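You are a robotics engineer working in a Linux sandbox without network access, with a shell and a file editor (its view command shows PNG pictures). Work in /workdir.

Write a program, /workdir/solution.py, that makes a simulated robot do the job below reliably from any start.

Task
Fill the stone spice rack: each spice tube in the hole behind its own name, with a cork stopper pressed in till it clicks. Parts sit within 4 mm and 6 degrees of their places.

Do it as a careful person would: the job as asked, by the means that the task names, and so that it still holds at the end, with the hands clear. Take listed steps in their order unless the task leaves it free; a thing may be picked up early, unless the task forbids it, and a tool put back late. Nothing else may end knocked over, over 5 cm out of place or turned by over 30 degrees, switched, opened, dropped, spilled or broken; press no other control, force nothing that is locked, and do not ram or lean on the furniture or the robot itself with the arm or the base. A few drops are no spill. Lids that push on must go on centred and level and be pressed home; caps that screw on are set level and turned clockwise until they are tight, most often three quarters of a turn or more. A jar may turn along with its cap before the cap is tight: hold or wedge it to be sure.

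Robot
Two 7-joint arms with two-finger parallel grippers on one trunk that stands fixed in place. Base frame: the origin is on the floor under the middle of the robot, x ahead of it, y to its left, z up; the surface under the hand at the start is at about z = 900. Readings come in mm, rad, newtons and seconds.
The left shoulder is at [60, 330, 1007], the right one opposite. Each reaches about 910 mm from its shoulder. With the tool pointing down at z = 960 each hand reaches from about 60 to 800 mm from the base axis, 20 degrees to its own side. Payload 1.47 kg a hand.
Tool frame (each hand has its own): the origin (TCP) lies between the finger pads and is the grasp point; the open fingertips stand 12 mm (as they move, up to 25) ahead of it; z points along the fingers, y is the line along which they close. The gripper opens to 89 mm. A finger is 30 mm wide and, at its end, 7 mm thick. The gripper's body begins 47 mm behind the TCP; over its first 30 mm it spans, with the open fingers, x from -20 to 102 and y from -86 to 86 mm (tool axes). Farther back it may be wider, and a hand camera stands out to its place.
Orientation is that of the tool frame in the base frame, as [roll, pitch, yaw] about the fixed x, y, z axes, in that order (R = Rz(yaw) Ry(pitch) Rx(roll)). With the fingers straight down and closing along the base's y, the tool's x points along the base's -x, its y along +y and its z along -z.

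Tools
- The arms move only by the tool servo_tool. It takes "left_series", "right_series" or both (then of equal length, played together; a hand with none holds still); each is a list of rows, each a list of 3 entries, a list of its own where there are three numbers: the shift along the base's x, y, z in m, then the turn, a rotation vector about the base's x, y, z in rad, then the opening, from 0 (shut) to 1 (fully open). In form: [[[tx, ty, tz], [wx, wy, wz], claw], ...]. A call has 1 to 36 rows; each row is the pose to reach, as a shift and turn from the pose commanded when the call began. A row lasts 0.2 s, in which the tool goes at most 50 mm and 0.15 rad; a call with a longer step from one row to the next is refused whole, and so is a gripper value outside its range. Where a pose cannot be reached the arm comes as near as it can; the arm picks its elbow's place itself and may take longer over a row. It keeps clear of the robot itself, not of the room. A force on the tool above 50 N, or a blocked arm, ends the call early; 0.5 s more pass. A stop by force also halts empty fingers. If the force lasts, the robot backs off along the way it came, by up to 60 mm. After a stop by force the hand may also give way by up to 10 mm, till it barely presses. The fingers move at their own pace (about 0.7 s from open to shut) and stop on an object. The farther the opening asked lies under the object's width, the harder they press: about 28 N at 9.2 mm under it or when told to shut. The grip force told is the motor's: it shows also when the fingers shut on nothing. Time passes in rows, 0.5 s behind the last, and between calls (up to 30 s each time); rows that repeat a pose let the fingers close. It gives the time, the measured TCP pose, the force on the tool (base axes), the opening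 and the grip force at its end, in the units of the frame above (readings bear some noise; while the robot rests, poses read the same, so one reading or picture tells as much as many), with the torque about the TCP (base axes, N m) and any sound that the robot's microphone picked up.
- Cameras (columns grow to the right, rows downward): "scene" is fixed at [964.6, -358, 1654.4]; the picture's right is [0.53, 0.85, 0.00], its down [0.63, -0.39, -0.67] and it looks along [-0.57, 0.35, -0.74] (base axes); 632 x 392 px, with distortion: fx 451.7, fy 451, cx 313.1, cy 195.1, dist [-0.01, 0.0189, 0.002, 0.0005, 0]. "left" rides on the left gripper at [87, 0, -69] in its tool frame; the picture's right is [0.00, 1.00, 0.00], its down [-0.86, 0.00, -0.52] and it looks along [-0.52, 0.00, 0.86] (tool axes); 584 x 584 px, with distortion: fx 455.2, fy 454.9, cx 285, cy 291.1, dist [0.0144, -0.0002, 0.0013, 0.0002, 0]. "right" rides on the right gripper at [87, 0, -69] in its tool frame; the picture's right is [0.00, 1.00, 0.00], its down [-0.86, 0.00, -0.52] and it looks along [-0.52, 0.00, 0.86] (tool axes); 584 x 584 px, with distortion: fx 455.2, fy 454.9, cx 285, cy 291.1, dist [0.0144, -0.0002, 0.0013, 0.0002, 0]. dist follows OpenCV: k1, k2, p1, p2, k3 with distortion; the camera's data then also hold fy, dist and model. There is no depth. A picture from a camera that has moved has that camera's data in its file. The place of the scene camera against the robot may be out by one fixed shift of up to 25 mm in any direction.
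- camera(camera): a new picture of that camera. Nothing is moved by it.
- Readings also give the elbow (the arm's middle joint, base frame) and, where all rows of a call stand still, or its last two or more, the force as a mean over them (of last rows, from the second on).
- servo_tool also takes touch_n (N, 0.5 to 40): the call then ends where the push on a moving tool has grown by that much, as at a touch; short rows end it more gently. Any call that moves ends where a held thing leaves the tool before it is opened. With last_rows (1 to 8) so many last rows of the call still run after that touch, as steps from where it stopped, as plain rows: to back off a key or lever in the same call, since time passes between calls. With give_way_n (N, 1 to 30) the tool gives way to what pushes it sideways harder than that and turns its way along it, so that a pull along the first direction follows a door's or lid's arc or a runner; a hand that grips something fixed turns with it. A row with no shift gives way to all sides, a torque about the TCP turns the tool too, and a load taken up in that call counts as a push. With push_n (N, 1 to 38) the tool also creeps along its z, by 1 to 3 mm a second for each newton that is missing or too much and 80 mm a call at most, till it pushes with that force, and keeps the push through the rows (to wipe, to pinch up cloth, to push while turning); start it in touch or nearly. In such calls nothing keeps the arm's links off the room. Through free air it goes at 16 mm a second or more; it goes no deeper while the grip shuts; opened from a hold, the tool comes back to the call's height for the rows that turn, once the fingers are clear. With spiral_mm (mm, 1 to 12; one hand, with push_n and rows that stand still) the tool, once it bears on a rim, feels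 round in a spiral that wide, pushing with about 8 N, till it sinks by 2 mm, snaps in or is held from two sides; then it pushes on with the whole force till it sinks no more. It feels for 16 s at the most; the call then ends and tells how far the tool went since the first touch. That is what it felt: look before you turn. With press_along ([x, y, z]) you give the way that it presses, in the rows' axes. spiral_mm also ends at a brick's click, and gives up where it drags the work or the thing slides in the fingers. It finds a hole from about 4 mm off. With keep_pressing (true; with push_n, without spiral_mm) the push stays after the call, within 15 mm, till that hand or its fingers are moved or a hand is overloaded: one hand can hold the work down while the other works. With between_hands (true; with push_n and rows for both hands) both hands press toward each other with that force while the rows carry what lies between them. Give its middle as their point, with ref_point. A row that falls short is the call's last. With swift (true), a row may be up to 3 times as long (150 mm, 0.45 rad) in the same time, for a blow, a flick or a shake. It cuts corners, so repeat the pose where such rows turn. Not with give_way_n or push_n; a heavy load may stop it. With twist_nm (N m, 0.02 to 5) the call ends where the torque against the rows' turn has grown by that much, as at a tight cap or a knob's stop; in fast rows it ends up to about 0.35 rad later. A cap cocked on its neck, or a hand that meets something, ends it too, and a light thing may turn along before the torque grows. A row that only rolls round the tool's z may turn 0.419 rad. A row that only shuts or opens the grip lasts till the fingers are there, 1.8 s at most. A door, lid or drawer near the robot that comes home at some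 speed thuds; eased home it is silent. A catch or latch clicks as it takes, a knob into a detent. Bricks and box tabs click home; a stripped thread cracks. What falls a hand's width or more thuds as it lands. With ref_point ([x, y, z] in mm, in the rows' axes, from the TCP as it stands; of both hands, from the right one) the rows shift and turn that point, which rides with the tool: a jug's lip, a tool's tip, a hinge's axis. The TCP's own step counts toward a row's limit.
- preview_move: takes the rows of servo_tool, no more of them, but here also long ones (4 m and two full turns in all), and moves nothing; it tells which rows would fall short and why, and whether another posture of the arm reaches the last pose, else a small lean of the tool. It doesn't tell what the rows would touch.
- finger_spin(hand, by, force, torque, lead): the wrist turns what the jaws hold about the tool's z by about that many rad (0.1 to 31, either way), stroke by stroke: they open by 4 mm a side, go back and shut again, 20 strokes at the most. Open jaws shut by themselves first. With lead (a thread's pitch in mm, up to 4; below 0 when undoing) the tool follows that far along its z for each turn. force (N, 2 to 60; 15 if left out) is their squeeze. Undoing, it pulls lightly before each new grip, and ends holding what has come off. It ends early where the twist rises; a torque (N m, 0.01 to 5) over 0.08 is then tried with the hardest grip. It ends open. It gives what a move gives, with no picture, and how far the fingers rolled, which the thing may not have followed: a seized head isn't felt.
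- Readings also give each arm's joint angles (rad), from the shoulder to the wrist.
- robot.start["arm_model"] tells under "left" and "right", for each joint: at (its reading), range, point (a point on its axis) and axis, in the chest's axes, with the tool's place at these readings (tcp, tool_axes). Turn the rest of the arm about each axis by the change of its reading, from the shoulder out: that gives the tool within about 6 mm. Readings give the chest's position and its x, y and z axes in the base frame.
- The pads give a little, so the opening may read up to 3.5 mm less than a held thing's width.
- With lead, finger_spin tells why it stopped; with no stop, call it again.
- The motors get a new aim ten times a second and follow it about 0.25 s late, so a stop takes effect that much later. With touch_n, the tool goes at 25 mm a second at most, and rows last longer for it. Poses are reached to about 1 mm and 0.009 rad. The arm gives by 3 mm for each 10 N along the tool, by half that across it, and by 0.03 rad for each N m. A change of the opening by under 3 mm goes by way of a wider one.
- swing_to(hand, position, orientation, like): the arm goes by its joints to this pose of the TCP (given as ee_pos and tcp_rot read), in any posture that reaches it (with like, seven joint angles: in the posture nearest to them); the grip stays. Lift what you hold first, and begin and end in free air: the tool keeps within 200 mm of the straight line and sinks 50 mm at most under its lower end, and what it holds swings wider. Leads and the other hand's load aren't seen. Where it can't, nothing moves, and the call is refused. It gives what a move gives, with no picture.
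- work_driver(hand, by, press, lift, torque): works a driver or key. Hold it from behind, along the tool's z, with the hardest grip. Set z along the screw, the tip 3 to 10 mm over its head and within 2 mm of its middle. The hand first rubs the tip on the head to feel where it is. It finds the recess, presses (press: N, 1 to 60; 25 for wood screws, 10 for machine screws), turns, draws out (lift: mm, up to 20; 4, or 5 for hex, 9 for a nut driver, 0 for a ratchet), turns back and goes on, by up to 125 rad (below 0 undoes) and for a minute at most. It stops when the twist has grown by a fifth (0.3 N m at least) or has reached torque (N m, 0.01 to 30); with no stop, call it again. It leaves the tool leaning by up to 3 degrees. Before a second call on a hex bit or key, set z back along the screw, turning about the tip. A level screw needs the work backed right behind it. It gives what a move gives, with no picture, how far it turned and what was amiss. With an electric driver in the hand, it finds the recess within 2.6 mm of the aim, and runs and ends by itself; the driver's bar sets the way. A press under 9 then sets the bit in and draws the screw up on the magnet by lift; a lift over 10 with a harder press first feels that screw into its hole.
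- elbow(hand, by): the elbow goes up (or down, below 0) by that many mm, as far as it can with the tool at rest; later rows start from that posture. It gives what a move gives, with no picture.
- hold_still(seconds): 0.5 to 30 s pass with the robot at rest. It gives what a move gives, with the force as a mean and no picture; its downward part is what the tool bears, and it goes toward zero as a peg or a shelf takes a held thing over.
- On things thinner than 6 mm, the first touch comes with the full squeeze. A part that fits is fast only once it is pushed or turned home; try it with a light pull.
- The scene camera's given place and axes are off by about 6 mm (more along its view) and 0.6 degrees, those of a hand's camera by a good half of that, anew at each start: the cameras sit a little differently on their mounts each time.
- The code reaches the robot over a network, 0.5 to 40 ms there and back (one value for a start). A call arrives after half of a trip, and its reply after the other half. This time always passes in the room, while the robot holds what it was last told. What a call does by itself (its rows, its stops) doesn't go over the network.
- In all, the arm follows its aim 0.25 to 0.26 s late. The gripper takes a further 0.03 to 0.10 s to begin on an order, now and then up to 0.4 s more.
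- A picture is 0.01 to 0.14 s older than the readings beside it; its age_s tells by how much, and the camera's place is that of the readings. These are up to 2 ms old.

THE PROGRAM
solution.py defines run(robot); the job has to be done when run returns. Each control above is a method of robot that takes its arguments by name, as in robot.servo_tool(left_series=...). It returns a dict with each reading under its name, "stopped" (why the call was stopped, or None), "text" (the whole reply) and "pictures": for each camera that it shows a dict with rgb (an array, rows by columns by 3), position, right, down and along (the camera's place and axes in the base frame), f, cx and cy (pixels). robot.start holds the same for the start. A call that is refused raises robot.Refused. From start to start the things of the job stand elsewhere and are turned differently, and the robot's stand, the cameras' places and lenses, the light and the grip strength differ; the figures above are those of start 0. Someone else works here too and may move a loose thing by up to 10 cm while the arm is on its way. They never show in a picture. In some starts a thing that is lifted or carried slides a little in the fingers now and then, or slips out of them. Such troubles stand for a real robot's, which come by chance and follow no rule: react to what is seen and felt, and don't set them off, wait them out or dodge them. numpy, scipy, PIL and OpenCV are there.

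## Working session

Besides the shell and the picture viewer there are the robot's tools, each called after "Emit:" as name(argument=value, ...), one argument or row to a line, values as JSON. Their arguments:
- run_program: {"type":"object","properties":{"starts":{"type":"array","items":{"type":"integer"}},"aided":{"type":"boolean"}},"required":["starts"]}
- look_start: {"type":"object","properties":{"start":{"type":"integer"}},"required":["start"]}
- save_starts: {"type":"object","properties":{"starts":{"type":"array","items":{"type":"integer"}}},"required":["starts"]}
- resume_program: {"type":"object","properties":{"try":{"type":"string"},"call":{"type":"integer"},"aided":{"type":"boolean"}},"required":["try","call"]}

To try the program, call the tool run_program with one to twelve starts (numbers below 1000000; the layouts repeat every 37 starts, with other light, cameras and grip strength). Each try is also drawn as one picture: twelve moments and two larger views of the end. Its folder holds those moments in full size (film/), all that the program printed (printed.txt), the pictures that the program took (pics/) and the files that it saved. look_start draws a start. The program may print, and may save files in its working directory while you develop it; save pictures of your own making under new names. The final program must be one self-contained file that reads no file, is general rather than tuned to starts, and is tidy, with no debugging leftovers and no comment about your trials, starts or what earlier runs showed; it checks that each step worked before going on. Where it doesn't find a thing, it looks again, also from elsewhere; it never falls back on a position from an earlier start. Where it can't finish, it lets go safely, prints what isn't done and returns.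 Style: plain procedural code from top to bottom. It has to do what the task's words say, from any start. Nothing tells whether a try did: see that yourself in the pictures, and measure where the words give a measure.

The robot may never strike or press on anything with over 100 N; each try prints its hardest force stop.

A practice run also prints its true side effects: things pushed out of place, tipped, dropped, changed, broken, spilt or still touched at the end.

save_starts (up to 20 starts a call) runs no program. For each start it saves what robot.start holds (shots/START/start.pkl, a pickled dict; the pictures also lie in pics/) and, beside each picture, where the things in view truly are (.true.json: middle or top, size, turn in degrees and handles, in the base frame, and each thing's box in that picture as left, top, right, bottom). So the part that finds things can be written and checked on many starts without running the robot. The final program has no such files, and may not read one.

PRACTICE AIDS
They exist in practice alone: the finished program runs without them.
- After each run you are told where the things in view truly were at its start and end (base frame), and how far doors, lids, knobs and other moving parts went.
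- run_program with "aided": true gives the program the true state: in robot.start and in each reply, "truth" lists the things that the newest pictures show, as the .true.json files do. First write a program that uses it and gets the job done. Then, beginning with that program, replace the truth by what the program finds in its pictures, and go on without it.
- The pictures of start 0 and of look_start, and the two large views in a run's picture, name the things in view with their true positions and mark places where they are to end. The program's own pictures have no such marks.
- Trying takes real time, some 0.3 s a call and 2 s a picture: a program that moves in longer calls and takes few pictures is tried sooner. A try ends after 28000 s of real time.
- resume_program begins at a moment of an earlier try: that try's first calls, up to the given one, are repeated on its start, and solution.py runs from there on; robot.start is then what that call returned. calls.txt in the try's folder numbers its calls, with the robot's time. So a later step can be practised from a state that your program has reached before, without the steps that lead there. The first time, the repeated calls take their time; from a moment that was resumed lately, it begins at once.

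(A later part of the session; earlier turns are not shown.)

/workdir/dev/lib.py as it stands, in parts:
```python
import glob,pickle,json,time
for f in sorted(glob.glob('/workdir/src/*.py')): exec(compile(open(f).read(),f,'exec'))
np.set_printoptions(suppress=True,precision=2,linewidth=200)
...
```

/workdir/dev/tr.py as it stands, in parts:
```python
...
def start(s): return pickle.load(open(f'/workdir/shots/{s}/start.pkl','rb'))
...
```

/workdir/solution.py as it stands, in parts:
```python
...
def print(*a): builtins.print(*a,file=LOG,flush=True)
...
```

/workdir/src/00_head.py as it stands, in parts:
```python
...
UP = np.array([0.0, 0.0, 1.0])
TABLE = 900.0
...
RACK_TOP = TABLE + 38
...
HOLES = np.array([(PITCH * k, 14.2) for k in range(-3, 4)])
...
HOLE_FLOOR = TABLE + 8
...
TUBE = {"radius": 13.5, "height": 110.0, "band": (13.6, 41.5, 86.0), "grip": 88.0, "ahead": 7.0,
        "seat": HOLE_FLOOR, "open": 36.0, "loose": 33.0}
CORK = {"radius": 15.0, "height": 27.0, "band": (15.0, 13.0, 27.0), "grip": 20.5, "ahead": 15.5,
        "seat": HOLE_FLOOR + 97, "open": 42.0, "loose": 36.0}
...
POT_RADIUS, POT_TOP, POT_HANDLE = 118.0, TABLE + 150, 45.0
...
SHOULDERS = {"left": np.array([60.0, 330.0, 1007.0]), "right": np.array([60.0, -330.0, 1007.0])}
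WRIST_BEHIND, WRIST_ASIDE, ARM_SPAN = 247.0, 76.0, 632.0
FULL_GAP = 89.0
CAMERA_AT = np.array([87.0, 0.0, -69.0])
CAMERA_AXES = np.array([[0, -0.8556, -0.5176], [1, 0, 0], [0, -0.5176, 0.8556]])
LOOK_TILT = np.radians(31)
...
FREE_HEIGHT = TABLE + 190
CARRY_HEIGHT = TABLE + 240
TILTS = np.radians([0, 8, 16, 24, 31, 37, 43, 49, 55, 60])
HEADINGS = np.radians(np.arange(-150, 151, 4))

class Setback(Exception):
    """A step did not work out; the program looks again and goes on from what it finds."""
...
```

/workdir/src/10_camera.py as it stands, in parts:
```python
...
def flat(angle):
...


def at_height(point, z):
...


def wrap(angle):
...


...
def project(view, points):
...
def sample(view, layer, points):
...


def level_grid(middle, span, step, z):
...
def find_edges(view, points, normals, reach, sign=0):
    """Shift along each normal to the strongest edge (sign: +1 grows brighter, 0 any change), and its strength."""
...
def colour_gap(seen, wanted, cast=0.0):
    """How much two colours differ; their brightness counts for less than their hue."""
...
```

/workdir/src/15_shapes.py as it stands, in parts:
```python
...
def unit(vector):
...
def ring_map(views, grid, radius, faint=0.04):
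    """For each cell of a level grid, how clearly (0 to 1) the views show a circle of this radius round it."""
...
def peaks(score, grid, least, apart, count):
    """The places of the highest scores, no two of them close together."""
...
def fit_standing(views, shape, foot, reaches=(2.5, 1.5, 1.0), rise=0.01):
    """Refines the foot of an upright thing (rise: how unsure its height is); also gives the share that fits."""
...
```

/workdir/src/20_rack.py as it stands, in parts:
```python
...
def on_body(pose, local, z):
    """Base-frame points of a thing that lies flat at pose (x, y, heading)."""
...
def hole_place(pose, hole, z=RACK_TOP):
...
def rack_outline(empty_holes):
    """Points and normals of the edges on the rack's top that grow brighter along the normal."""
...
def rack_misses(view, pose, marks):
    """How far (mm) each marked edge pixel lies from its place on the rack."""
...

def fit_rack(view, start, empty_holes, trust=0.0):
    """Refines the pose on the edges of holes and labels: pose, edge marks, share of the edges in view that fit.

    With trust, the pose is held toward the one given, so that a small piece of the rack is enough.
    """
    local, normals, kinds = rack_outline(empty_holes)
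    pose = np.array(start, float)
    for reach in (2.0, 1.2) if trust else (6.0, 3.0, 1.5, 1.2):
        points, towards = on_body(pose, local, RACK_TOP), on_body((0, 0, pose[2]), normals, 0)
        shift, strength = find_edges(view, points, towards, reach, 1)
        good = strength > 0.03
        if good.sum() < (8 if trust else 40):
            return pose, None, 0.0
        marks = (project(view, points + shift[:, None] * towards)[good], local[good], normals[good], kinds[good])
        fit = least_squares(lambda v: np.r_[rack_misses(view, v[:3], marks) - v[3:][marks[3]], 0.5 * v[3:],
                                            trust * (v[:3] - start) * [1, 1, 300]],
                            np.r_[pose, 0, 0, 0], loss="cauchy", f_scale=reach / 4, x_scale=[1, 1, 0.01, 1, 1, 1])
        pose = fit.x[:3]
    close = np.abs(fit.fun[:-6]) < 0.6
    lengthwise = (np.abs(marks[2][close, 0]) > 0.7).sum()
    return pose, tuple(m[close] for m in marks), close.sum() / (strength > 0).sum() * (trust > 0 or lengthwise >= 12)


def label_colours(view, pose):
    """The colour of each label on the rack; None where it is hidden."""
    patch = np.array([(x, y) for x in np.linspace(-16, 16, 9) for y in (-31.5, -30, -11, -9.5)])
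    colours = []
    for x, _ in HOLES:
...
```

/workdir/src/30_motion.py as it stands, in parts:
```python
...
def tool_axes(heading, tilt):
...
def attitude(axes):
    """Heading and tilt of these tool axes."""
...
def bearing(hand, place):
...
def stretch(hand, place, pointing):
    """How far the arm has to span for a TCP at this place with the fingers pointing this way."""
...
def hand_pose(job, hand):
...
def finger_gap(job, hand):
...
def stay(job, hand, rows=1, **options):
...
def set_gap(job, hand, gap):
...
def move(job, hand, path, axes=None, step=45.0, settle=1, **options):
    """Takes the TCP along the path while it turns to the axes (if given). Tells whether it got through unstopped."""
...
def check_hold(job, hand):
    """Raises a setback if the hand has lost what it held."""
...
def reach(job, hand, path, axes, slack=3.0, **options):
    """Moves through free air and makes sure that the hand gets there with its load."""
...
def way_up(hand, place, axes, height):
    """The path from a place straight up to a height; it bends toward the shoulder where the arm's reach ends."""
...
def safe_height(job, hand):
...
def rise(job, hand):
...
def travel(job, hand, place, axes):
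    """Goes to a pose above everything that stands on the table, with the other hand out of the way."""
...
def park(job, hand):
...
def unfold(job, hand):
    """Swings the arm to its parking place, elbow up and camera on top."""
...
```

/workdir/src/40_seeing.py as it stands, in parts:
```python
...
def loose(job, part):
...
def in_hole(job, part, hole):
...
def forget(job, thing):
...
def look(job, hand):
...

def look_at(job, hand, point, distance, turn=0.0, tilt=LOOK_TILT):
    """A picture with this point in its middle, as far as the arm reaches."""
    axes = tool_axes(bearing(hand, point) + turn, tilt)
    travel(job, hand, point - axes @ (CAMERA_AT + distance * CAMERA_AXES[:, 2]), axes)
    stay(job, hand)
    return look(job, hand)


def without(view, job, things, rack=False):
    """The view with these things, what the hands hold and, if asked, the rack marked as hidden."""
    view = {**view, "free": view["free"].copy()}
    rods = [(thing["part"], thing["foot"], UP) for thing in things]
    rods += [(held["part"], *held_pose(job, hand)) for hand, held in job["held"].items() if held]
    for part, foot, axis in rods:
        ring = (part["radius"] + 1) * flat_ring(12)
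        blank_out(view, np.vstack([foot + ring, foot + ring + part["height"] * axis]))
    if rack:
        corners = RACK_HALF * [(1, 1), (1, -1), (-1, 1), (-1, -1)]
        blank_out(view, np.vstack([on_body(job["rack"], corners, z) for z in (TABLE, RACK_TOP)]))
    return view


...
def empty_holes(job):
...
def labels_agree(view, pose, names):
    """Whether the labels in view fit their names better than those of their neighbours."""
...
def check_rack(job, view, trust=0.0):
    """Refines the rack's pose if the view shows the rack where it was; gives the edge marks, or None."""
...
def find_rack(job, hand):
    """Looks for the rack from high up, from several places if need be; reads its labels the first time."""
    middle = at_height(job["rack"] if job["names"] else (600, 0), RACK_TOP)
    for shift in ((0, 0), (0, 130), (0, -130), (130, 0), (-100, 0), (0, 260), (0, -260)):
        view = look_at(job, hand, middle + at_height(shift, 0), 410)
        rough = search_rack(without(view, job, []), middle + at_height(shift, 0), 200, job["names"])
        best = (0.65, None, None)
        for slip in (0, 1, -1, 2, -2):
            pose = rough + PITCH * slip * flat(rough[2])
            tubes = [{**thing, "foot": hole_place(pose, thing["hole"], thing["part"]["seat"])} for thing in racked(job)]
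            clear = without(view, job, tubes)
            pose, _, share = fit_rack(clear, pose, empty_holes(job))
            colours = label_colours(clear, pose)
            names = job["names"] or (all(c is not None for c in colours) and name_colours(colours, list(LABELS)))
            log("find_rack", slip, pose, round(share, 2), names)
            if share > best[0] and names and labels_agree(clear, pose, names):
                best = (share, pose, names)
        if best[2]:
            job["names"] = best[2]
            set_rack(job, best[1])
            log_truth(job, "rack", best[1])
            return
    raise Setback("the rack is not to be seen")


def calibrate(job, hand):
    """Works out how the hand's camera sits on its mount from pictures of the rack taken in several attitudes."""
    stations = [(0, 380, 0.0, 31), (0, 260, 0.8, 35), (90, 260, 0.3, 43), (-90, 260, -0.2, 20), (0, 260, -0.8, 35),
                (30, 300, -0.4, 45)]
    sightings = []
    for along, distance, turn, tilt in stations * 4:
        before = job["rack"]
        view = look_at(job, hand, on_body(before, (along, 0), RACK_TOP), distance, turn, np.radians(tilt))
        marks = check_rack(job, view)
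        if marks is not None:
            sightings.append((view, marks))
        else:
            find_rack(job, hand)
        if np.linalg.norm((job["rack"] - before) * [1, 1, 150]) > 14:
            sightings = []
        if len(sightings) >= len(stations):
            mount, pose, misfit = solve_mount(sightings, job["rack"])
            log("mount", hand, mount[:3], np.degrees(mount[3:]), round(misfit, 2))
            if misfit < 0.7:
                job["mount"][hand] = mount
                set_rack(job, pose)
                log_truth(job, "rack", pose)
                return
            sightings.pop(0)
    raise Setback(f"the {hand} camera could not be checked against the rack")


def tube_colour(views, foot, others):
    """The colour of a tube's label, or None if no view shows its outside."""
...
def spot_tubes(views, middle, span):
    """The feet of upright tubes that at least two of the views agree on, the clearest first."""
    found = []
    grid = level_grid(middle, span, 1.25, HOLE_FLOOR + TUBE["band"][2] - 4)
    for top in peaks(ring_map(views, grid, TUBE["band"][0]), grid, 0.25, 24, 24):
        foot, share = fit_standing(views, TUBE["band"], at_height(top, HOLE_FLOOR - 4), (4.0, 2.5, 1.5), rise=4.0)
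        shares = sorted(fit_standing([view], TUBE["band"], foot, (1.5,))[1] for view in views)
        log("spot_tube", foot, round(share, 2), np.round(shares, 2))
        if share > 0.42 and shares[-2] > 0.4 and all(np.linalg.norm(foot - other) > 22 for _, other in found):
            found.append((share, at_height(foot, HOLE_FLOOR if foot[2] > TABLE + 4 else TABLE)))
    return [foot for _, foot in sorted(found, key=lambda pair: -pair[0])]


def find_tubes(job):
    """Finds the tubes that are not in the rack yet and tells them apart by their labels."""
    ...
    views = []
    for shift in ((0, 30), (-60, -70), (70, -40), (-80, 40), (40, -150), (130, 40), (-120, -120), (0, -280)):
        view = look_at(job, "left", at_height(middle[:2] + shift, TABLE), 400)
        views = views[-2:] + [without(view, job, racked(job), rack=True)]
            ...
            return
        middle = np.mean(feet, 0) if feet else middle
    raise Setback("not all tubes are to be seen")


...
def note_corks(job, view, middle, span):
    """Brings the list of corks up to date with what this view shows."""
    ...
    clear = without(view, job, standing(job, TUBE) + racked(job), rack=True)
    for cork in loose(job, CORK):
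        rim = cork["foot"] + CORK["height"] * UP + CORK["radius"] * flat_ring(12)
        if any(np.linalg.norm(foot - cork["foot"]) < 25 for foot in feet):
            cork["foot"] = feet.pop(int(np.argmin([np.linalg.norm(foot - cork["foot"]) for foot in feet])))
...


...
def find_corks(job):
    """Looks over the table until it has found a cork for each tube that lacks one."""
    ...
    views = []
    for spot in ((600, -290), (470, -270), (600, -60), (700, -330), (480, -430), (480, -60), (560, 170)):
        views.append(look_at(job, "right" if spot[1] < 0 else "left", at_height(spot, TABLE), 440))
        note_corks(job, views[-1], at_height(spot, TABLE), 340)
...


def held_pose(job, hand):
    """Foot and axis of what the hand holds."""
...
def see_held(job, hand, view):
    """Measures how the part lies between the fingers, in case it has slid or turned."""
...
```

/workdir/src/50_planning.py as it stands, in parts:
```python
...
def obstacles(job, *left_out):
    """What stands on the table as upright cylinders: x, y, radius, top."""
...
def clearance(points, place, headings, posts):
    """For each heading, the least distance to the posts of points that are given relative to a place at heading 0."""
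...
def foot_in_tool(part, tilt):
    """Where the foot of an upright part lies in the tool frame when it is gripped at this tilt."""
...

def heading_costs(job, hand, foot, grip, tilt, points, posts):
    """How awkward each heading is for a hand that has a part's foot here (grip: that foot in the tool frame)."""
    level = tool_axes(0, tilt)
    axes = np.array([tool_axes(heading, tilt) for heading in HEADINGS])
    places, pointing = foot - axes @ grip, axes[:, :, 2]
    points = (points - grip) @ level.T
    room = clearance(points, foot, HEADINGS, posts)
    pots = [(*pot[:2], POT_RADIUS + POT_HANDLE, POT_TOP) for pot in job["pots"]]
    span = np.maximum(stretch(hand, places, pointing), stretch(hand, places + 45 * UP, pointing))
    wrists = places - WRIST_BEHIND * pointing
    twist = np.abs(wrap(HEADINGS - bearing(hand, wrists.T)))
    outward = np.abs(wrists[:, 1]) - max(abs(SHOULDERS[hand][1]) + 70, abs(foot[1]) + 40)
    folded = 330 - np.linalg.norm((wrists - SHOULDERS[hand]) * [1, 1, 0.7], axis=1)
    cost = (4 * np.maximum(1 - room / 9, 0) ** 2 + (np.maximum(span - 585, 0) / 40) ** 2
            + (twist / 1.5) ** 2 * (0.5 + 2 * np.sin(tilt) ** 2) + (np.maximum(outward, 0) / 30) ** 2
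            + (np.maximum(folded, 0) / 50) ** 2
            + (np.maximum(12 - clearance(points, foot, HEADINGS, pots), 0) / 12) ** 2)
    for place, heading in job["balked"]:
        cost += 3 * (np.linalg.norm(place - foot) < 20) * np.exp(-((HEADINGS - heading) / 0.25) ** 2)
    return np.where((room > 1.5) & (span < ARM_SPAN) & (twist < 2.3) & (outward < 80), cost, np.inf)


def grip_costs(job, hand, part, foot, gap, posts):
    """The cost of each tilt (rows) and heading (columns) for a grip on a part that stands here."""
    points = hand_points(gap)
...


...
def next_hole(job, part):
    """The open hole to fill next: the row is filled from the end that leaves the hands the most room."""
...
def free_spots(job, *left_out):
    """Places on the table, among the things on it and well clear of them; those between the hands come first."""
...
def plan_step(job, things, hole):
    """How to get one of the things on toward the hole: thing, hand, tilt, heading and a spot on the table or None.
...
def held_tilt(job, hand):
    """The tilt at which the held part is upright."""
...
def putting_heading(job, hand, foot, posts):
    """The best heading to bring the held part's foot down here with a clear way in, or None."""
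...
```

```bash
cd /workdir; python - <<'E'
def sub(f,a,b):
    s=open(f).read(); assert s.count(a)==1,(f,a,s.count(a)); open(f,'w').write(s.replace(a,b))
f='src/40_seeing.py'
s=open(f).read(); a=s.index('def look_at'); b=s.index('def without')
s=s[:a]+'''def look_at(job, hand, point, height, heading=None, tilt=LOOK_TILT):
    """A picture with this point in its middle, as far as the arm reaches; height is that of the TCP."""
    axes = tool_axes(bearing(hand, point) if heading is None else heading,
                     held_tilt(job, hand) if job["held"][hand] else tilt)
    camera, sight = axes @ CAMERA_AT, axes @ CAMERA_AXES[:, 2]
    travel(job, hand, point - camera + sight * (height + camera[2] - point[2]) / sight[2], axes)
    stay(job, hand)
    return look(job, hand)


'''+s[b:]
open(f,'w').write(s)
sub(f,'middle + at_height(shift, 0), 410)','middle + at_height(shift, 0), SURVEY_HEIGHT)')
sub(f,'''    stations = [(0, 380, 0.0, 31), (0, 260, 0.8, 35), (90, 260, 0.3, 43), (-90, 260, -0.2, 20), (0, 260, -0.8, 35),
                (30, 300, -0.4, 45)]
    sightings = []
    for along, distance, turn, tilt in stations * 4:
        before = job["rack"]
        view = look_at(job, hand, on_body(before, (along, 0), RACK_TOP), distance, turn, np.radians(tilt))
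''','''    stations = [(0, 130, 0.0, 31), (0, 0, 0.8, 35), (90, 0, 0.3, 43), (-90, 0, -0.2, 22), (0, 0, -0.8, 35),
                (30, 40, -0.4, 45)]
    sightings = []
    for along, higher, turn, tilt in stations * 4:
        before = job["rack"]
        point = on_body(before, (along, 0), RACK_TOP)
        view = look_at(job, hand, point, FREE_HEIGHT + higher, bearing(hand, point) + turn, np.radians(tilt))
''')
sub(f,'TABLE), 400)','TABLE), SURVEY_HEIGHT - 50)')
sub(f,'TABLE), 440))','TABLE), SURVEY_HEIGHT))')
sub(f,'''    for cork in loose(job, CORK):
        log_truth(job, "cork", cork["foot"])
''','''    log_truth(job, "cork", [cork["foot"] for cork in loose(job, CORK)])
''')
sub(f,'''            return
        middle = np.mean(feet''','''            job["sockets"] = [foot for foot in feet if foot[2] > TABLE] + job["sockets"][:7]
            return
        middle = np.mean(feet''')
sub('src/00_head.py','CARRY_HEIGHT = TABLE + 240\n','CARRY_HEIGHT = TABLE + 240\nSURVEY_HEIGHT = TABLE + 340\n')
f='src/50_planning.py'
s=open(f).read(); a=s.index('def heading_costs'); b=s.index('def grip_costs')
s=s[:a]+'''def heading_costs(job, hand, foot, grip, tilt, points, posts):
    """How awkward each heading is for a hand that has a part's foot here (grip: that foot in the tool frame)."""
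    axes = Rotation.from_rotvec(HEADINGS[:, None] * UP).as_matrix() @ tool_axes(0, tilt)
    places, pointing = foot - axes @ grip, axes[:, :, 2]
    span = np.maximum(stretch(hand, places, pointing), stretch(hand, places + 45 * UP, pointing))
    wrists = places - WRIST_BEHIND * pointing
    twist = np.abs(wrap(HEADINGS - bearing(hand, wrists.T)))
    outward = np.abs(wrists[:, 1]) - max(abs(SHOULDERS[hand][1]) + 70, abs(foot[1]) + 40)
    folded = 330 - np.linalg.norm((wrists - SHOULDERS[hand]) * [1, 1, 0.7], axis=1)
    cost = ((np.maximum(span - 585, 0) / 40) ** 2 + (twist / 1.5) ** 2 * (0.5 + 2 * np.sin(tilt) ** 2)
            + (np.maximum(outward, 0) / 30) ** 2 + (np.maximum(folded, 0) / 50) ** 2)
    for place, heading in job["balked"]:
        cost += 3 * (np.linalg.norm(place - foot) < 20) * np.exp(-((HEADINGS - heading) / 0.25) ** 2)
    able = (span < ARM_SPAN) & (twist < 2.3) & (outward < 80)
    if able.any():
        points = (points - grip) @ tool_axes(0, tilt).T
        room = clearance(points, foot, HEADINGS[able], posts)
        pots = [(*pot[:2], POT_RADIUS + POT_HANDLE, POT_TOP) for pot in job["pots"]]
        cost[able] += np.where(room > 1.5, 4 * np.maximum(1 - room / 9, 0) ** 2, np.inf)
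        cost[able] += np.maximum(1 - clearance(points, foot, HEADINGS[able], pots) / 12, 0) ** 2
    return np.where(able, cost, np.inf)


'''+s[b:]
open(f,'w').write(s)
E
cat > src/60_handling.py <<'E'
# ---------------------------------------------------------------- handling the parts


def refit(view, thing, slack, rise=0.01):
    """The foot of a thing that the view shows within this distance of its known place, or None."""
    radius, _, top = thing["part"]["band"]
    grid = level_grid(thing["foot"], slack + radius + 6, 0.8, thing["foot"][2] + top)
    score = ring_map([view], grid, radius) * (np.linalg.norm((grid - thing["foot"])[..., :2], axis=-1) < slack)
    starts = [thing["foot"]] + [place - top * UP for place in peaks(score, grid, 0.2, 3, 2)]
    foot, share = max((fit_standing([view], thing["part"]["band"], start, rise=rise) for start in starts),
                      key=lambda fit: fit[1])
    log("refit", thing.get("name"), foot - thing["foot"], round(share, 2))
    return foot if share > 0.45 and np.linalg.norm(foot - thing["foot"]) < slack else None


def is_that_tube(job, view, tube):
    """Whether the label in view has the colour of this tube rather than that of another."""
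    colour = tube_colour([view], tube["foot"], [other["foot"] for other in loose(job, TUBE) if other is not tube])
    gaps = [colour_gap(colour, other["colour"]) for other in loose(job, TUBE)] if colour is not None else []
    log("is_that_tube", colour, tube["colour"], np.round(gaps, 2), gaps and colour_gap(colour, tube["colour"]))
    return not gaps or colour_gap(colour, tube["colour"]) < min(gaps) + 0.25


def take(job, hand, thing, tilt, heading):
    """Grips a standing part from above and lifts it."""
    part, axes = thing["part"], tool_axes(heading, tilt)
    grip = axes @ foot_in_tool(part, tilt)
    job["gap"][hand] = part["open"]
    travel(job, hand, thing["foot"] - grip, axes)
    job["balked"].append((thing["foot"], heading))
    for above in (55,) if part is TUBE else (150, 55):
        reach(job, hand, way_up(hand, thing["foot"] - grip + above * UP, axes, hand_pose(job, hand)[0][2])[::-1],
              axes, touch_n=4)
        view = look(job, hand)
        if above > 100:
            note_corks(job, view, thing["foot"], 130)
        foot = refit(view, thing, 12)
        if foot is None or (part is TUBE and hand == "left" and not is_that_tube(job, view, thing)):
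            job["balked"].pop()
            forget(job, thing)
            raise Setback("a part is no longer where it was")
        thing["foot"] = foot
        log_truth(job, thing.get("name", "cork"), foot)
    reach(job, hand, way_up(hand, foot - grip, axes, hand_pose(job, hand)[0][2])[-2::-1], axes, step=5, touch_n=4)
    set_gap(job, hand, 0)
    if abs(finger_gap(job, hand) - 2 * part["radius"] + 1) > 3:
        set_gap(job, hand, part["open"])
        forget(job, thing)
        raise Setback("the fingers did not close on the part")
    job["balked"].pop()
    place, axes = hand_pose(job, hand)
    job["held"][hand] = {"thing": thing, "part": part, "foot": (foot - place) @ axes * [1, 0, 1],
                         "axis": unit(UP @ axes * [1, 0, 1])}
    rise(job, hand)


def foot_to(job, hand, foot, heading):
    """The TCP's place and axes that have the held part upright with its foot here."""
    axes = tool_axes(heading, held_tilt(job, hand))
    return foot - axes @ job["held"][hand]["foot"], axes


def come_down(job, hand, foot, heading):
    place, axes = foot_to(job, hand, foot, heading)
    path = way_up(hand, place, axes, safe_height(job, hand))[::-1]
    travel(job, hand, path[0], axes)
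    reach(job, hand, path, axes, touch_n=4)


def hover_over_hole(job, hand, hole):
    """Brings the held part just over its hole, looking at the rack and at the part on the way; gives the heading."""
    part = job["held"][hand]["part"]
    for _ in range(5):
        seat, tilt = hole_place(job["rack"], hole, part["seat"]), held_tilt(job, hand)
        heading = putting_heading(job, hand, seat, obstacles(job, in_hole(job, TUBE, hole)))
        if heading is None:
            raise Setback("the hand can't get to the hole with this grip")
        aim = on_body(job["rack"], 0.7 * HOLES[hole] - (0, 15), RACK_TOP) - 25 * flat(heading)
        view = look_at(job, hand, aim, safe_height(job, hand), heading)
        see_held(job, hand, view)
        if check_rack(job, view) is None:
            find_rack(job, hand)
        if np.linalg.norm(hole_place(job["rack"], hole, seat[2]) - seat) > 5 or abs(held_tilt(job, hand) - tilt) > 0.06:
            continue
        come_down(job, hand, hole_place(job["rack"], hole, mouth_height(part) + 18), heading)
        view = look(job, hand)
        see_held(job, hand, view)
        if check_rack(job, view, trust=3.0) is not None:
            log_truth(job, "rack", job["rack"])
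            return heading
    raise Setback("the rack could not be made out from close by")


def mouth_height(part):
    """The height of the opening that a part goes into."""
    return RACK_TOP if part is TUBE else HOLE_FLOOR + TUBE["height"]


def foot_height(job, hand):
    return held_pose(job, hand)[0][2]


def lower(job, hand, z, force):
    """Lowers the held part straight down until its foot is at this height or it meets this force."""
    move(job, hand, hand_pose(job, hand)[0] - (foot_height(job, hand) - z) * UP, step=2.5, settle=0, touch_n=force)
    check_hold(job, hand)
    log("lower", round(foot_height(job, hand), 1))


def feel_for_opening(job, hand):
    stay(job, hand, push_n=8, spiral_mm=5, press_along=[0, 0, -1])
    check_hold(job, hand)
    log("spiral", round(foot_height(job, hand), 1))


def insert(job, hand, hole, heading):
    """Puts the held part into its opening, feeling for it if need be. Tells whether it went home."""
    part = job["held"][hand]["part"]
    mouth = mouth_height(part)
    reach(job, hand, *foot_to(job, hand, hole_place(job["rack"], hole, mouth + 6) + DEV_MISS(), heading), settle=2, touch_n=4)
    job["clicked"] = False
    lower(job, hand, part["seat"] - 6, 3)
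    if foot_height(job, hand) > mouth - 6 and not job["clicked"]:
        feel_for_opening(job, hand)
    for force in (6, 12) if part is TUBE else (8, 14, 24):
        high = foot_height(job, hand) - part["seat"]
        if high < mouth - 6 - part["seat"] and (high > 2.5 if part is TUBE else force == 8 or not job["clicked"]):
            lower(job, hand, part["seat"] - 3 - force, force)
    high = foot_height(job, hand) - part["seat"]
    return -5 < high < 8 if part is TUBE else job["clicked"]


def let_go(job, hand, foot, hole):
    held = job["held"][hand]
    set_gap(job, hand, held["part"]["loose"])
    job["held"][hand] = None
    held["thing"].update(foot=foot, hole=hole)
    rise(job, hand)
    return held["thing"]


def is_seated(job, hand, thing):
    """Whether a picture, taken from here or from the side, shows the part upright and at its height."""
    view = look(job, hand)
    for turn in (0.0, 0.6, None):
        if refit(view, thing, 4.5, rise=3.0) is not None:
            return True
        if turn is not None:
            find_rack(job, hand)
            view = look_at(job, hand, thing["foot"] + 60 * UP, FREE_HEIGHT, bearing(hand, thing["foot"]) + turn)
    return False


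def seat(job, hand, hole):
    """Seats the held tube in this hole, or presses the held cork into the tube there."""
    part = job["held"][hand]["part"]
    for _ in range(4):
        if insert(job, hand, hole, hover_over_hole(job, hand, hole)):
            thing = let_go(job, hand, hole_place(job["rack"], hole, part["seat"]), hole)
            if not is_seated(job, hand, thing):
                forget(job, thing)
                raise Setback("a part does not sit where it was put")
            return
        rise(job, hand)
    raise Setback("a part would not go in")


def set_down(job, hand, spots):
    """Stands the held part on the table at the first of the spots that the hand can get to."""
    for spot in spots:
        heading = putting_heading(job, hand, spot, obstacles(job))
        if heading is None:
            continue
        come_down(job, hand, spot + 45 * UP, heading)
        see_held(job, hand, look(job, hand))
        reach(job, hand, *foot_to(job, hand, spot + 10 * UP, heading), step=5, touch_n=4)
        lower(job, hand, TABLE - 5, 3)
        if abs(foot_height(job, hand) - TABLE) < 4:
            let_go(job, hand, at_height(held_pose(job, hand)[0], TABLE), None)
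            return
        rise(job, hand)
    raise Setback("there is no place to put the part down")


# ---------------------------------------------------------------- the job


def do_next(job):
    """Does the next step of the job."""
    if not job["names"] or job["unsure"]:
        find_rack(job, "left" if empty_holes(job) else "right")
        job["unsure"] = False
    for hand in ("right", "left"):
        if not job["mount"][hand].any():
            calibrate(job, hand)
        if job["held"][hand]:
            set_down(job, hand, free_spots(job))
    if not job["surveyed"]:
        find_tubes(job)
        find_corks(job)
        job["surveyed"] = True
    part = TUBE if empty_holes(job) else CORK
    hole = next_hole(job, part)
    things = [thing for thing in loose(job, part) if part is CORK or thing["name"] == job["names"][hole]]
    if not things:
        (find_tubes if part is TUBE else find_corks)(job)
        return
    thing, hand, tilt, heading, spot = plan_step(job, things, hole)
    take(job, hand, thing, tilt, heading)
    if spot is None:
        seat(job, hand, hole)
    else:
        set_down(job, hand, [spot] + free_spots(job))


def left_to_do(job):
    if not job["names"]:
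        return ["the rack was not found"]
    return [f"the {name} tube is not " + ("corked" if in_hole(job, TUBE, hole) else "in the rack")
            for hole, name in enumerate(job["names"]) if not in_hole(job, CORK, hole)]


def run(robot):
    job = {"robot": robot, "now": dict(robot.start), "working": None, "clicked": False,
           "gap": dict.fromkeys(SHOULDERS, FULL_GAP), "held": dict.fromkeys(SHOULDERS),
           "mount": dict.fromkeys(SHOULDERS, np.zeros(6)), "rack": None, "names": None, "things": [],
           "sockets": [], "pots": [], "extent": np.zeros((0, 2)), "balked": [], "surveyed": False, "unsure": False}
    for hand in ("right", "left"):
        unfold(job, hand)
    setbacks = 0
    while left_to_do(job) and setbacks < 6:
        try:
            do_next(job)
        except (Setback, robot.Refused) as trouble:
            print("Setback:", trouble)
            log("SETBACK", trouble)
            setbacks += 1
            job["unsure"] = True
    for hand in SHOULDERS:
        park(job, hand)
    print("Not done: " + "; ".join(left_to_do(job)) if left_to_do(job) else "The rack is filled and corked.")
E
cat > dev/devlog.py <<'E'


import pickle as _pk, time as _tm
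np.set_printoptions(suppress=True, precision=2, linewidth=220, legacy="1.25")
_LOG = open("log.txt", "w"); _N = {"pic": 0, "call": 0, "truth": {}}
_RNG = np.random.default_rng(5)
def log(*a): print(*a, file=_LOG, flush=True)
def _truth(r):
    if r.get("truth"): _N["truth"] = r["truth"]
def log_reply(job, control, arguments, r):
    _N["call"] += 1
    hand = arguments.get("hand") or ("left" if "left_series" in arguments else "right")
    p, R = hand_pose(job, hand)
    ex = [l for l in r["text"].split("\n") if not l.startswith(("left_", "right_", "chest", "time_s", "left joints", "right joints"))]
    opt = {k: v for k, v in arguments.items() if k in ("touch_n", "push_n", "by")}
    log(f"  #{_N['call']} t{r['time_s']} {control[:5]} {hand[0]}", opt or "", p, np.degrees(attitude(R)).round(1), "F", r[hand + "_ft_force"], "g", r[hand + "_finger_gap"],
        "el", np.round(r[hand + "_elbow"]).astype(int), "q", np.round(r[hand + "_joint angles"], 1), ex or "")
def log_picture(job, hand, picture):
    _N["pic"] += 1; _N["call"] += 1
    _pk.dump({k: v for k, v in job.items() if k != "robot"} | {"hand": hand, "pic": {k: v for k, v in picture.items() if k != "rgb"}, "now": {k: v for k, v in job["now"].items() if k != "pictures"}, "truth": _N["truth"]}, open(f"j{_N['pic']:03d}.pkl", "wb"))
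    log("  PIC", _N["pic"], hand, "cpu", round(_tm.process_time()))
def log_truth(job, name, places, more=""):
    T = [t for t in _N["truth"] if (name in t["name"])]
    if not T: return
    if name == "rack": log("TRUTH rack", places[:2] - T[0]["centre"][:2], round(np.degrees(wrap(places[2] - np.radians(T[0]["yaw"]))), 1)); return
    for p in np.reshape(places, (-1, 3)):
        t = min(T, key=lambda t: np.linalg.norm(p[:2] - t["centre"][:2])); log("TRUTH", name, p, p[:2] - t["centre"][:2], more)
def DEV_MISS():
    m = MISS * flat(_RNG.uniform(0, 7))
    if MISS: log("DEV_MISS", m)
    return m
MISS = 0
_run = run
def run(robot):
    cam = robot.camera
    def camera(**k):
        r = cam(**k); _truth(r); return r
    robot.camera = camera
    _run(robot)
E
cat > dev/build.py <<'E'
import sys,glob,re
src='\n\n'.join(open(f).read().rstrip('\n')+'\n' for f in sorted(glob.glob('/workdir/src/*.py')))
if 'final' in sys.argv:
    src='\n'.join(l for l in src.split('\n') if not re.match(r'\s*log(_\w+)?\(',l)).replace(' + DEV_MISS()','')
else:
    src+=open('/workdir/dev/devlog.py').read()+'\n'.join(a for a in sys.argv[1:] if '=' in a)+'\n'
compile(src,'solution.py','exec'); open('/workdir/solution.py','w').write(src); print(src.count('\n'),'lines')
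E
python dev/build.py; python -m pyflakes solution.py 2>&1 | head
```

```text
1306 lines
python3.13: No module named pyflakes
```

Emit:
run_program(
  starts=[0],
  aided=true,
)

```text
start 0: the program crashed; ended at 109 s after 93 calls; force stops 0; side effects: none; picture: runs/009_start0/film.png
truly, at the start (base frame, mm): stone spice rack middle [518.0, 7.0, 919.0], turned -162.0 degrees; cinnamon tube middle [491.0, 252.0, 963.0], turned -114.0 degrees; cloves tube middle [547.0, 229.0, 963.0], turned -89.0 degrees; star anise tube middle [490.0, 300.0, 963.0], turned -64.0 degrees; cardamom tube middle [546.0, 325.0, 963.0], turned -114.0 degrees; orange peel tube middle [491.0, 204.0, 963.0], turned -89.0 degrees; allspice tube middle [546.0, 277.0, 963.0], turned -64.0 degrees; ginger tube middle [548.0, 181.0, 963.0], turned -114.0 degrees; cork stopper middle [391.0, -132.0, 913.0], turned -53.0 degrees; cork stopper middle [377.0, -273.0, 913.0], turned -99.0 degrees; cork stopper middle [483.0, -411.0, 913.0], turned -56.0 degrees; cork stopper middle [487.0, -254.0, 913.0], turned -78.0 degrees; cork stopper middle [374.0, -327.0, 913.0], turned -109.0 degrees; cork stopper middle [572.0, -199.0, 913.0], turned -69.0 degrees; cork stopper middle [615.0, -276.0, 913.0], turned -114.0 degrees; tube carrier middle [519.0, 253.0, 915.0], turned -89.0 degrees
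truly, at the end (base frame, mm): stone spice rack middle [518.0, 7.0, 919.0], turned -162.0 degrees; cinnamon tube middle [491.0, 252.0, 963.0], turned -114.0 degrees; cloves tube middle [547.0, 229.0, 963.0], turned -89.0 degrees; star anise tube middle [490.0, 300.0, 963.0], turned -64.0 degrees; cardamom tube middle [546.0, 325.0, 963.0], turned -114.0 degrees; orange peel tube middle [491.0, 204.0, 963.0], turned -89.0 degrees; allspice tube middle [546.0, 277.0, 963.0], turned -64.0 degrees; ginger tube middle [548.0, 181.0, 963.0], turned -114.0 degrees; cork stopper middle [391.0, -132.0, 913.0], turned -53.0 degrees; cork stopper middle [377.0, -273.0, 913.0], turned -99.0 degrees; cork stopper middle [483.0, -411.0, 913.0], turned -56.0 degrees; cork stopper middle [487.0, -254.0, 913.0], turned -78.0 degrees; cork stopper middle [374.0, -327.0, 913.0], turned -109.0 degrees; cork stopper middle [572.0, -199.0, 913.0], turned -69.0 degrees; cork stopper middle [615.0, -276.0, 913.0], turned -114.0 degrees; tube carrier middle [519.0, 253.0, 915.0], turned -89.0 degrees
Traceback (most recent call last):
  File "solution.py", line 1305, in run
    _run(robot)
    ~~~~^^^^^^^
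  File "solution.py", line 1258, in run
    do_next(job)
    ~~~~~~~^^^^^
  File "solution.py", line 1224, in do_next
    find_tubes(job)
    ~~~~~~~~~~^^^^^
  File "solution.py", line 773, in find_tubes
    colours = [tube_colour(views, foot, [other for other in feet if other is not foot]) for foot in feet]
               ~~~~~~~~~~~^^^^^^^^^^^^^^^^^^^^^^^^^^^^^^^^^^^^^^^^^^^^^^^^^^^^^^^^^^^^^
  File "solution.py", line 747, in tube_colour
    seen += list(sample(view, "rgb", points[shown]))
                 ~~~~~~^^^^^^^^^^^^^^^^^^^^^^^^^^^^
  File "solution.py", line 136, in sample
    return read_pixels(view[layer], project(view, points))
  File "solution.py", line 131, in read_pixels
    values = cv2.remap(image, listed.reshape(-1, 1024, 2), None, cv2.INTER_LINEAR)
cv2.error: OpenCV(4.12.0) /io/opencv/modules/imgproc/src/imgwarp.cpp:1703: error: (-215:Assertion failed) !_map1.empty() in function 'remap'
```

```bash
cd /workdir; cut -c1-200 runs/009_start0/log.txt | sed -n '1,40p'; grep -v '^  ' runs/009_start0/log.txt | cut -c1-160 | tail -62; ls runs/009_start0/pics | head -4; head -5 runs/009_start0/calls.txt
```

```text
  #1 t3.4 swing r  [ 440.2 -313.8 1216.9] [-0.3 30.9] F [0.0, 0.2, -0.4] g 88.8 el [ -80 -289 1268] q [-0.2 -0.7  0.2  2.1  0.1  1.2 -0.1] 
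  #2 t6.9 swing l  [ 439.9  314.  1217.2] [ 0.1 31.1] F [0.3, -0.1, -0.1] g 89.0 el [ -80  293 1266] q [-0.2 -0.7  0.2  2.1  0.1  1.2 -0.1] 
  #3 t9.2 servo l  [ 566.7   19.2 1240. ] [-31.5  31. ] F [-0.1, -0.1, -0.1] g 89.0 el [ 123  301 1297] q [ 0.   0.1  0.6  1.4 -0.1  1.1  0. ] 
  #4 t9.9 servo l  [ 566.5   19.9 1240.6] [-31.4  31.1] F [0.1, 0.2, 0.3] g 89.0 el [ 125  302 1297] q [ 0.   0.1  0.6  1.4 -0.1  1.1  0. ] 
  PIC 1 left cpu 1
find_rack 0 [519.63   3.99   3.46] 0.82 ['cinnamon', 'cloves', 'star anise', 'cardamom', 'orange peel', 'allspice', 'ginger']
find_rack 1 [478.65  -9.5    3.46] 0.87 False
find_rack -1 [560.53  17.45   3.46] 0.74 ['ginger', 'cinnamon', 'cloves', 'star anise', 'cardamom', 'orange peel', 'allspice']
find_rack 2 [437.67 -22.99   3.46] 0.92 False
find_rack -2 [601.47  30.91   3.46] 0.66 ['ginger', 'cardamom', 'cinnamon', 'cloves', 'star anise', 'allspice', 'orange peel']
TRUTH rack [ 1.63 -3.01] 0.2
  #6 t13.7 servo l  [ 440.6  313.  1216.1] [-0.1 30.9] F [0.3, -0.4, 0.7] g 89.0 el [ -79  293 1270] q [-0.2 -0.7  0.2  2.1  0.1  1.2 -0.1] 
  #7 t16.6 servo r  [ 488.4  -19.  1220.4] [36.1 31.2] F [-0.5, 0.5, -0.7] g 88.8 el [  42 -305 1302] q [ 0.  -0.2  0.5  1.7  0.2  1.1 -0.1] 
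  #8 t18.0 servo r  [ 487.9  -17.5 1220.2] [36.2 31.1] F [-0.4, 0.1, 0.7] g 88.8 el [  42 -305 1302] q [ 0.  -0.2  0.5  1.7  0.2  1.1 -0.1] 
  PIC 2 right cpu 3
check_rack [-7.04  1.    0.  ] 0.91 378
  #10 t20.4 servo r  [ 505.9  -44.4 1090.8] [82.2 35.3] F [-0.4, 0.6, -0.6] g 88.8 el [  83 -314 1303] q [ 0.1 -0.1  0.2  1.9  0.6  1.1 -1.3] 
  #11 t21.1 servo r  [ 505.9  -44.3 1090.8] [82.2 35.2] F [0.1, 0.3, 0.4] g 88.8 el [  83 -314 1303] q [ 0.1 -0.1  0.2  1.9  0.6  1.1 -1.3] 
  PIC 3 right cpu 3
check_rack [ 3.19 -2.56 -0.  ] 0.81 301
  #13 t22.8 servo r  [ 391.1  -84.3 1088.6] [56.5 42.9] F [0.6, -0.4, 0.5] g 88.8 el [-104 -333 1254] q [ 0.1 -0.7  0.3  2.6  0.9  0.8 -1. ] 
  #14 t23.5 servo r  [ 391.5  -84.1 1088.6] [56.6 42.8] F [0.5, -0.8, -0.3] g 88.8 el [-100 -336 1256] q [ 0.1 -0.7  0.3  2.6  0.9  0.8 -1. ] 
  PIC 4 right cpu 4
check_rack [-2.57  0.77 -0.  ] 0.63 256
  #16 t25.5 servo r  [ 485.5  -20.5 1239.3] [36.2 30.8] F [-0.5, -0.2, 1.1] g 88.8 el [  35 -286 1301] q [-0.3 -0.3  0.7  1.7  0.3  1.1 -0.2] 
  #17 t26.2 servo r  [ 485.4  -20.5 1239.2] [36.2 30.9] F [0.7, -0.2, -0.2] g 88.8 el [  35 -286 1301] q [-0.2 -0.3  0.7  1.7  0.3  1.1 -0.2] 
  PIC 5 right cpu 4
find_rack 0 [512.77   4.76   3.46] 0.92 ['cinnamon', 'cloves', 'star anise', 'cardamom', 'orange peel', 'allspice', 'ginger']
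find_rack 1 [472.02  -8.69   3.46] 0.83 ['cinnamon', 'cloves', 'star anise', 'cardamom', 'orange peel', 'allspice', 'ginger']
find_rack -1 [553.51  18.22   3.46] 0.8 ['cinnamon', 'cloves', 'star anise', 'cardamom', 'orange peel', 'allspice', 'ginger']
find_rack 2 [431.27 -22.12   3.46] 0.71 ['cinnamon', 'cloves', 'star anise', 'cardamom', 'orange peel', 'allspice', 'ginger']
find_rack -2 [594.24  31.65   3.46] 0.69 ['cinnamon', 'cloves', 'star anise', 'cardamom', 'orange peel', 'allspice', 'ginger']
TRUTH rack [-5.23 -2.24] 0.3
  #19 t29.4 servo r  [ 585.6   28.1 1091.3] [22.5 22.3] F [-0.8, -0.8, 0.3] g 88.8 el [ 199 -302 1267] q [-0.1  0.4  0.9  1.5 -0.5  1.1  0.5] 
  #20 t30.1 servo r  [ 585.3   28.1 1091.8] [22.5 22.4] F [0.2, 0.6, -0.3] g 88.8 el [ 199 -302 1267] q [-0.1  0.4  0.9  1.5 -0.5  1.1  0.5] 
  PIC 6 right cpu 5
check_rack [ 0.53  1.28 -0.  ] 1.0 331
  #22 t32.0 servo r  [ 463.7   11.7 1090.2] [-9.5 35.1] F [0.4, -0.1, 0.1] g 88.8 el [  49 -290 1303] q [-0.1 -0.2  0.9  2.  -0.5  1.   1.2] 
  #23 t32.7 servo r  [ 464.    11.8 1090.1] [-9.5 35. ] F [-0.5, 0.8, -0.4] g 88.8 el [  53 -286 1300] q [-0.1 -0.2  0.9  2.  -0.5  1.   1.2] 
  PIC 7 right cpu 5
find_rack 2 [437.74 -22.99   3.46] 0.83 ['cinnamon', 'cloves', 'star anise', 'cardamom', 'orange peel', 'allspice', 'ginger']
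find_rack -2 [601.85  31.     3.46] 0.66 ['cinnamon', 'cloves', 'star anise', 'cardamom', 'orange peel', 'allspice', 'ginger']
TRUTH rack [ 1.86 -2.96] 0.2
check_rack [-1.19 -0.53 -0.  ] 0.85 192
check_rack [-2.83  0.01 -0.  ] 0.64 250
find_rack 0 [519.87   4.23   3.46] 0.82 ['cinnamon', 'cloves', 'star anise', 'cardamom', 'orange peel', 'allspice', 'ginger']
find_rack 1 [478.89  -9.24   3.46] 0.84 ['cinnamon', 'cloves', 'star anise', 'cardamom', 'orange peel', 'allspice', 'ginger']
find_rack -1 [560.91  17.71   3.46] 0.75 ['cinnamon', 'cloves', 'star anise', 'cardamom', 'orange peel', 'allspice', 'ginger']
find_rack 2 [437.84 -22.75   3.46] 0.86 ['cinnamon', 'cloves', 'star anise', 'cardamom', 'orange peel', 'allspice', 'ginger']
find_rack -2 [601.87  31.18   3.46] 0.66 ['cinnamon', 'cloves', 'star anise', 'cardamom', 'orange peel', 'allspice', 'ginger']
TRUTH rack [ 1.87 -2.77] 0.2
check_rack [-1.79 -0.88 -0.  ] 0.67 274
check_rack [1.59 0.75 0.  ] 0.77 318
check_rack [1.53 1.99 0.  ] 0.6 247
find_rack 0 [519.71   4.08   3.46] 0.77 ['cinnamon', 'cloves', 'star anise', 'cardamom', 'orange peel', 'allspice', 'ginger']
find_rack 1 [478.75  -9.37   3.46] 0.79 ['cinnamon', 'cloves', 'star anise', 'cardamom', 'orange peel', 'allspice', 'ginger']
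find_rack -1 [560.73  17.55   3.46] 0.73 ['cinnamon', 'cloves', 'star anise', 'cardamom', 'orange peel', 'allspice', 'ginger']
find_rack 2 [437.61 -22.89   3.46] 0.83 ['cinnamon', 'cloves', 'star anise', 'cardamom', 'orange peel', 'allspice', 'ginger']
find_rack -2 [601.73  31.01   3.46] 0.64 ['cinnamon', 'cloves', 'star anise', 'cardamom', 'orange peel', 'allspice', 'ginger']
TRUTH rack [ 1.71 -2.92] 0.2
check_rack [ 1.12  0.6  -0.  ] 0.63 255
find_rack 0 [519.9    4.13   3.46] 0.79 ['cinnamon', 'cloves', 'star anise', 'cardamom', 'orange peel', 'allspice', 'ginger']
find_rack 1 [478.94  -9.32   3.46] 0.81 ['cinnamon', 'cloves', 'star anise', 'cardamom', 'orange peel', 'allspice', 'ginger']
find_rack -1 [560.94  17.61   3.46] 0.74 ['cinnamon', 'cloves', 'star anise', 'cardamom', 'orange peel', 'allspice', 'ginger']
find_rack 2 [437.84 -22.84   3.46] 0.85 ['cinnamon', 'cloves', 'star anise', 'cardamom', 'orange peel', 'allspice', 'ginger']
find_rack -2 [601.88  31.06   3.46] 0.65 ['cinnamon', 'cloves', 'star anise', 'cardamom', 'orange peel', 'allspice', 'ginger']
TRUTH rack [ 1.9  -2.87] 0.2
check_rack [-1.53 -0.4   0.  ] 0.8 194
check_rack [-2.5  -0.03 -0.  ] 0.64 251
find_rack 0 [519.63   4.22   3.46] 0.78 ['cinnamon', 'cloves', 'star anise', 'cardamom', 'orange peel', 'allspice', 'ginger']
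find_rack 1 [478.64  -9.25   3.46] 0.79 ['cinnamon', 'cloves', 'star anise', 'cardamom', 'orange peel', 'allspice', 'ginger']
find_rack -1 [560.65  17.71   3.46] 0.74 ['cinnamon', 'cloves', 'star anise', 'cardamom', 'orange peel', 'allspice', 'ginger']
find_rack 2 [437.52 -22.77   3.46] 0.83 ['cinnamon', 'cloves', 'star anise', 'cardamom', 'orange peel', 'allspice', 'ginger']
find_rack -2 [601.61  31.16   3.46] 0.65 ['cinnamon', 'cloves', 'star anise', 'cardamom', 'orange peel', 'allspice', 'ginger']
TRUTH rack [ 1.63 -2.78] 0.2
check_rack [-1.44 -0.83 -0.  ] 0.66 271
mount left [-1.14  1.45  2.61] [-0.33  0.15  0.19] 0.13
TRUTH rack [-1.31 -0.89] -0.0
spot_tube [490.68 202.18 902.66] 0.64 [0.62 0.77]
spot_tube [546.48 276.12 906.85] 0.85 [0.77 1.  ]
spot_tube [490.04 299.49 907.35] 0.83 [0.78 0.85]
spot_tube [490.56 251.42 907.01] 0.87 [0.84 0.91]
spot_tube [547.08 227.96 906.73] 0.77 [0.73 0.81]
spot_tube [545.98 324.21 907.41] 0.83 [0.79 0.85]
spot_tube [547.64 179.7  906.61] 0.78 [0.75 0.85]
spot_tube [376.97 380.65 919.28] 0.28 [0.   0.24]
spot_tube [738.87 392.3  913.55] 0.27 [0.   0.24]
spot_tube [386.09  56.96 904.44] 0.16 [0.   0.22]
spot_tube [360.56 125.27 922.63] 0.28 [0.   0.31]
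spot_tube [701.43 388.25 923.54] 0.17 [0.   0.17]
spot_tube [404.54  31.39 892.17] 0.26 [0.   0.29]
spot_tube [568.53  90.76 914.56] 0.43 [0.   0.33]
spot_tube [471.44  55.4  905.04] 0.39 [0.   0.33]
spot_tube [392.48 423.63 904.84] 0.22 [0.  0.2]
spot_tube [716.76 342.37 948.44] 0.25 [0.   0.23]
spot_tube [690.92 399.7  897.16] 0.15 [0.   0.16]
spot_tube [620.01  98.86 903.93] 0.54 [0.   0.58]
spot_tube [350.85 253.38 969.18] 0.29 [0.   0.25]
spot_tube [371.07 415.75 863.34] 0.23 [0.   0.21]
spot_tube [432.5  45.  904. ] 0.0 [0.   0.26]
spot_tube [498.57  70.69 918.4 ] 0.45 [0.   0.38]
spot_tube [288.33 217.98 890.14] 0.22 [0.   0.28]
000_left.json
000_left.png
000_right.json
000_right.png
1 3.4 s swing_to
2 6.9 s swing_to
3 9.2 s servo_tool
4 9.9 s servo_tool
5 9.9 s camera
```

```bash
cd /workdir; cat > dev/ed.py <<'E'
def sub(f,a,b,n=1):
    import glob
    f=glob.glob(f'/workdir/src/{f}*.py')[0]
    s=open(f).read(); assert s.count(a)==n,(f,a,s.count(a)); open(f,'w').write(s.replace(a,b))
def func(f,name,new):
    import glob,re
    f=glob.glob(f'/workdir/src/{f}*.py')[0]
    s=open(f).read(); a=s.index(f'def {name}('); m=re.search(r'\n\n\n(?=\S)',s[a:]); b=a+m.start() if m else len(s.rstrip('\n'))
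    s=s[:a]+new.strip('\n')+s[b:] if new.strip() else s[:a].rstrip('\n')+s[b:]
    open(f,'w').write(s)
E
python - <<'E'
import sys; sys.path.insert(0,'dev')
from ed import *
func('20','fit_rack','''
def fit_rack(view, start, empty_holes, trust=0.0):
    """Refines the pose on the edges of holes and labels: pose, edge marks, share of the edges in view that fit.

    With trust, the pose is held toward the one given, so that a small piece of the rack is enough.
    A camera that hasn't been calibrated may show the rack a little too large or too small.
    """
    local, normals, kinds = rack_outline(empty_holes)
    stiffness = np.r_[trust * np.array([1, 1, 300]), 0.5, 0.5, 0.5, 1e3 if view["mount"].any() else 20]
    first = numbers = np.r_[start, 0, 0, 0, 0]
    for reach in (2.0, 1.2) if trust else (7.0, 4.0, 2.0, 1.2):
        points = on_body(numbers, local * (1 + numbers[6]), RACK_TOP)
        towards = on_body((0, 0, numbers[2]), normals, 0)
        shift, strength = find_edges(view, points, towards, reach, 1)
        good = strength > 0.03
        if good.sum() < (8 if trust else 40):
            return numbers[:3], None, 0.0
        marks = (project(view, points + shift[:, None] * towards)[good], local[good], normals[good], kinds[good])
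        leverage = (marks[1] * marks[2]).sum(1)
        fit = least_squares(lambda v: np.r_[rack_misses(view, v, marks) - v[3:6][marks[3]] - v[6] * leverage,
                                            stiffness * (v - first)],
                            numbers, loss="cauchy", f_scale=reach / 4, x_scale=[1, 1, 0.01, 1, 1, 1, 0.01])
        numbers = fit.x
    close = np.abs(fit.fun[:good.sum()]) < 0.6
    pinned = trust > 0 or (np.abs(marks[2][close, 0]) > 0.7).sum() >= 12
    return numbers[:3], tuple(m[close] for m in marks), pinned * close.sum() / (strength > 0).sum()
''')
sub('40','best = (0.65, None, None)','best = (0, None, None)')
sub('40','pose, _, share = fit_rack(clear','pose, marks, share = fit_rack(clear')
sub('40','''            log("find_rack", slip, pose, round(share, 2), names)
            if share > best[0] and names and labels_agree(clear, pose, names):
                best = (share, pose, names)''','''            log("find_rack", slip, pose, round(share, 2), bool(names), marks and len(marks[0]))
            if share > 0.65 and len(marks[0]) > best[0] and names and labels_agree(clear, pose, names):
                best = (len(marks[0]), pose, names)''')
sub('40','sample(view, "rgb", points[shown]))','sample(view, "rgb", points)[shown])')
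sub('40','foot[2] > TABLE + 4 else','foot[2] > TABLE + 1 else')
sub('40','''        log("spot_tube", foot, round(share, 2), np.round(shares, 2))
''','''        log("spot_tube", foot, round(share, 2), np.round(shares, 2)) if shares[-2] > 0.3 else 0
''')
E
grep -A1 mount runs/009_start0/log.txt; python dev/build.py
```

```text
mount right [ 0.3  -2.99 -1.76] [0.29 0.17 0.05] 0.12
TRUTH rack [-0.43 -0.24] 0.2
--
mount left [-1.14  1.45  2.61] [-0.33  0.15  0.19] 0.13
TRUTH rack [-1.31 -0.89] -0.0
1310 lines
```

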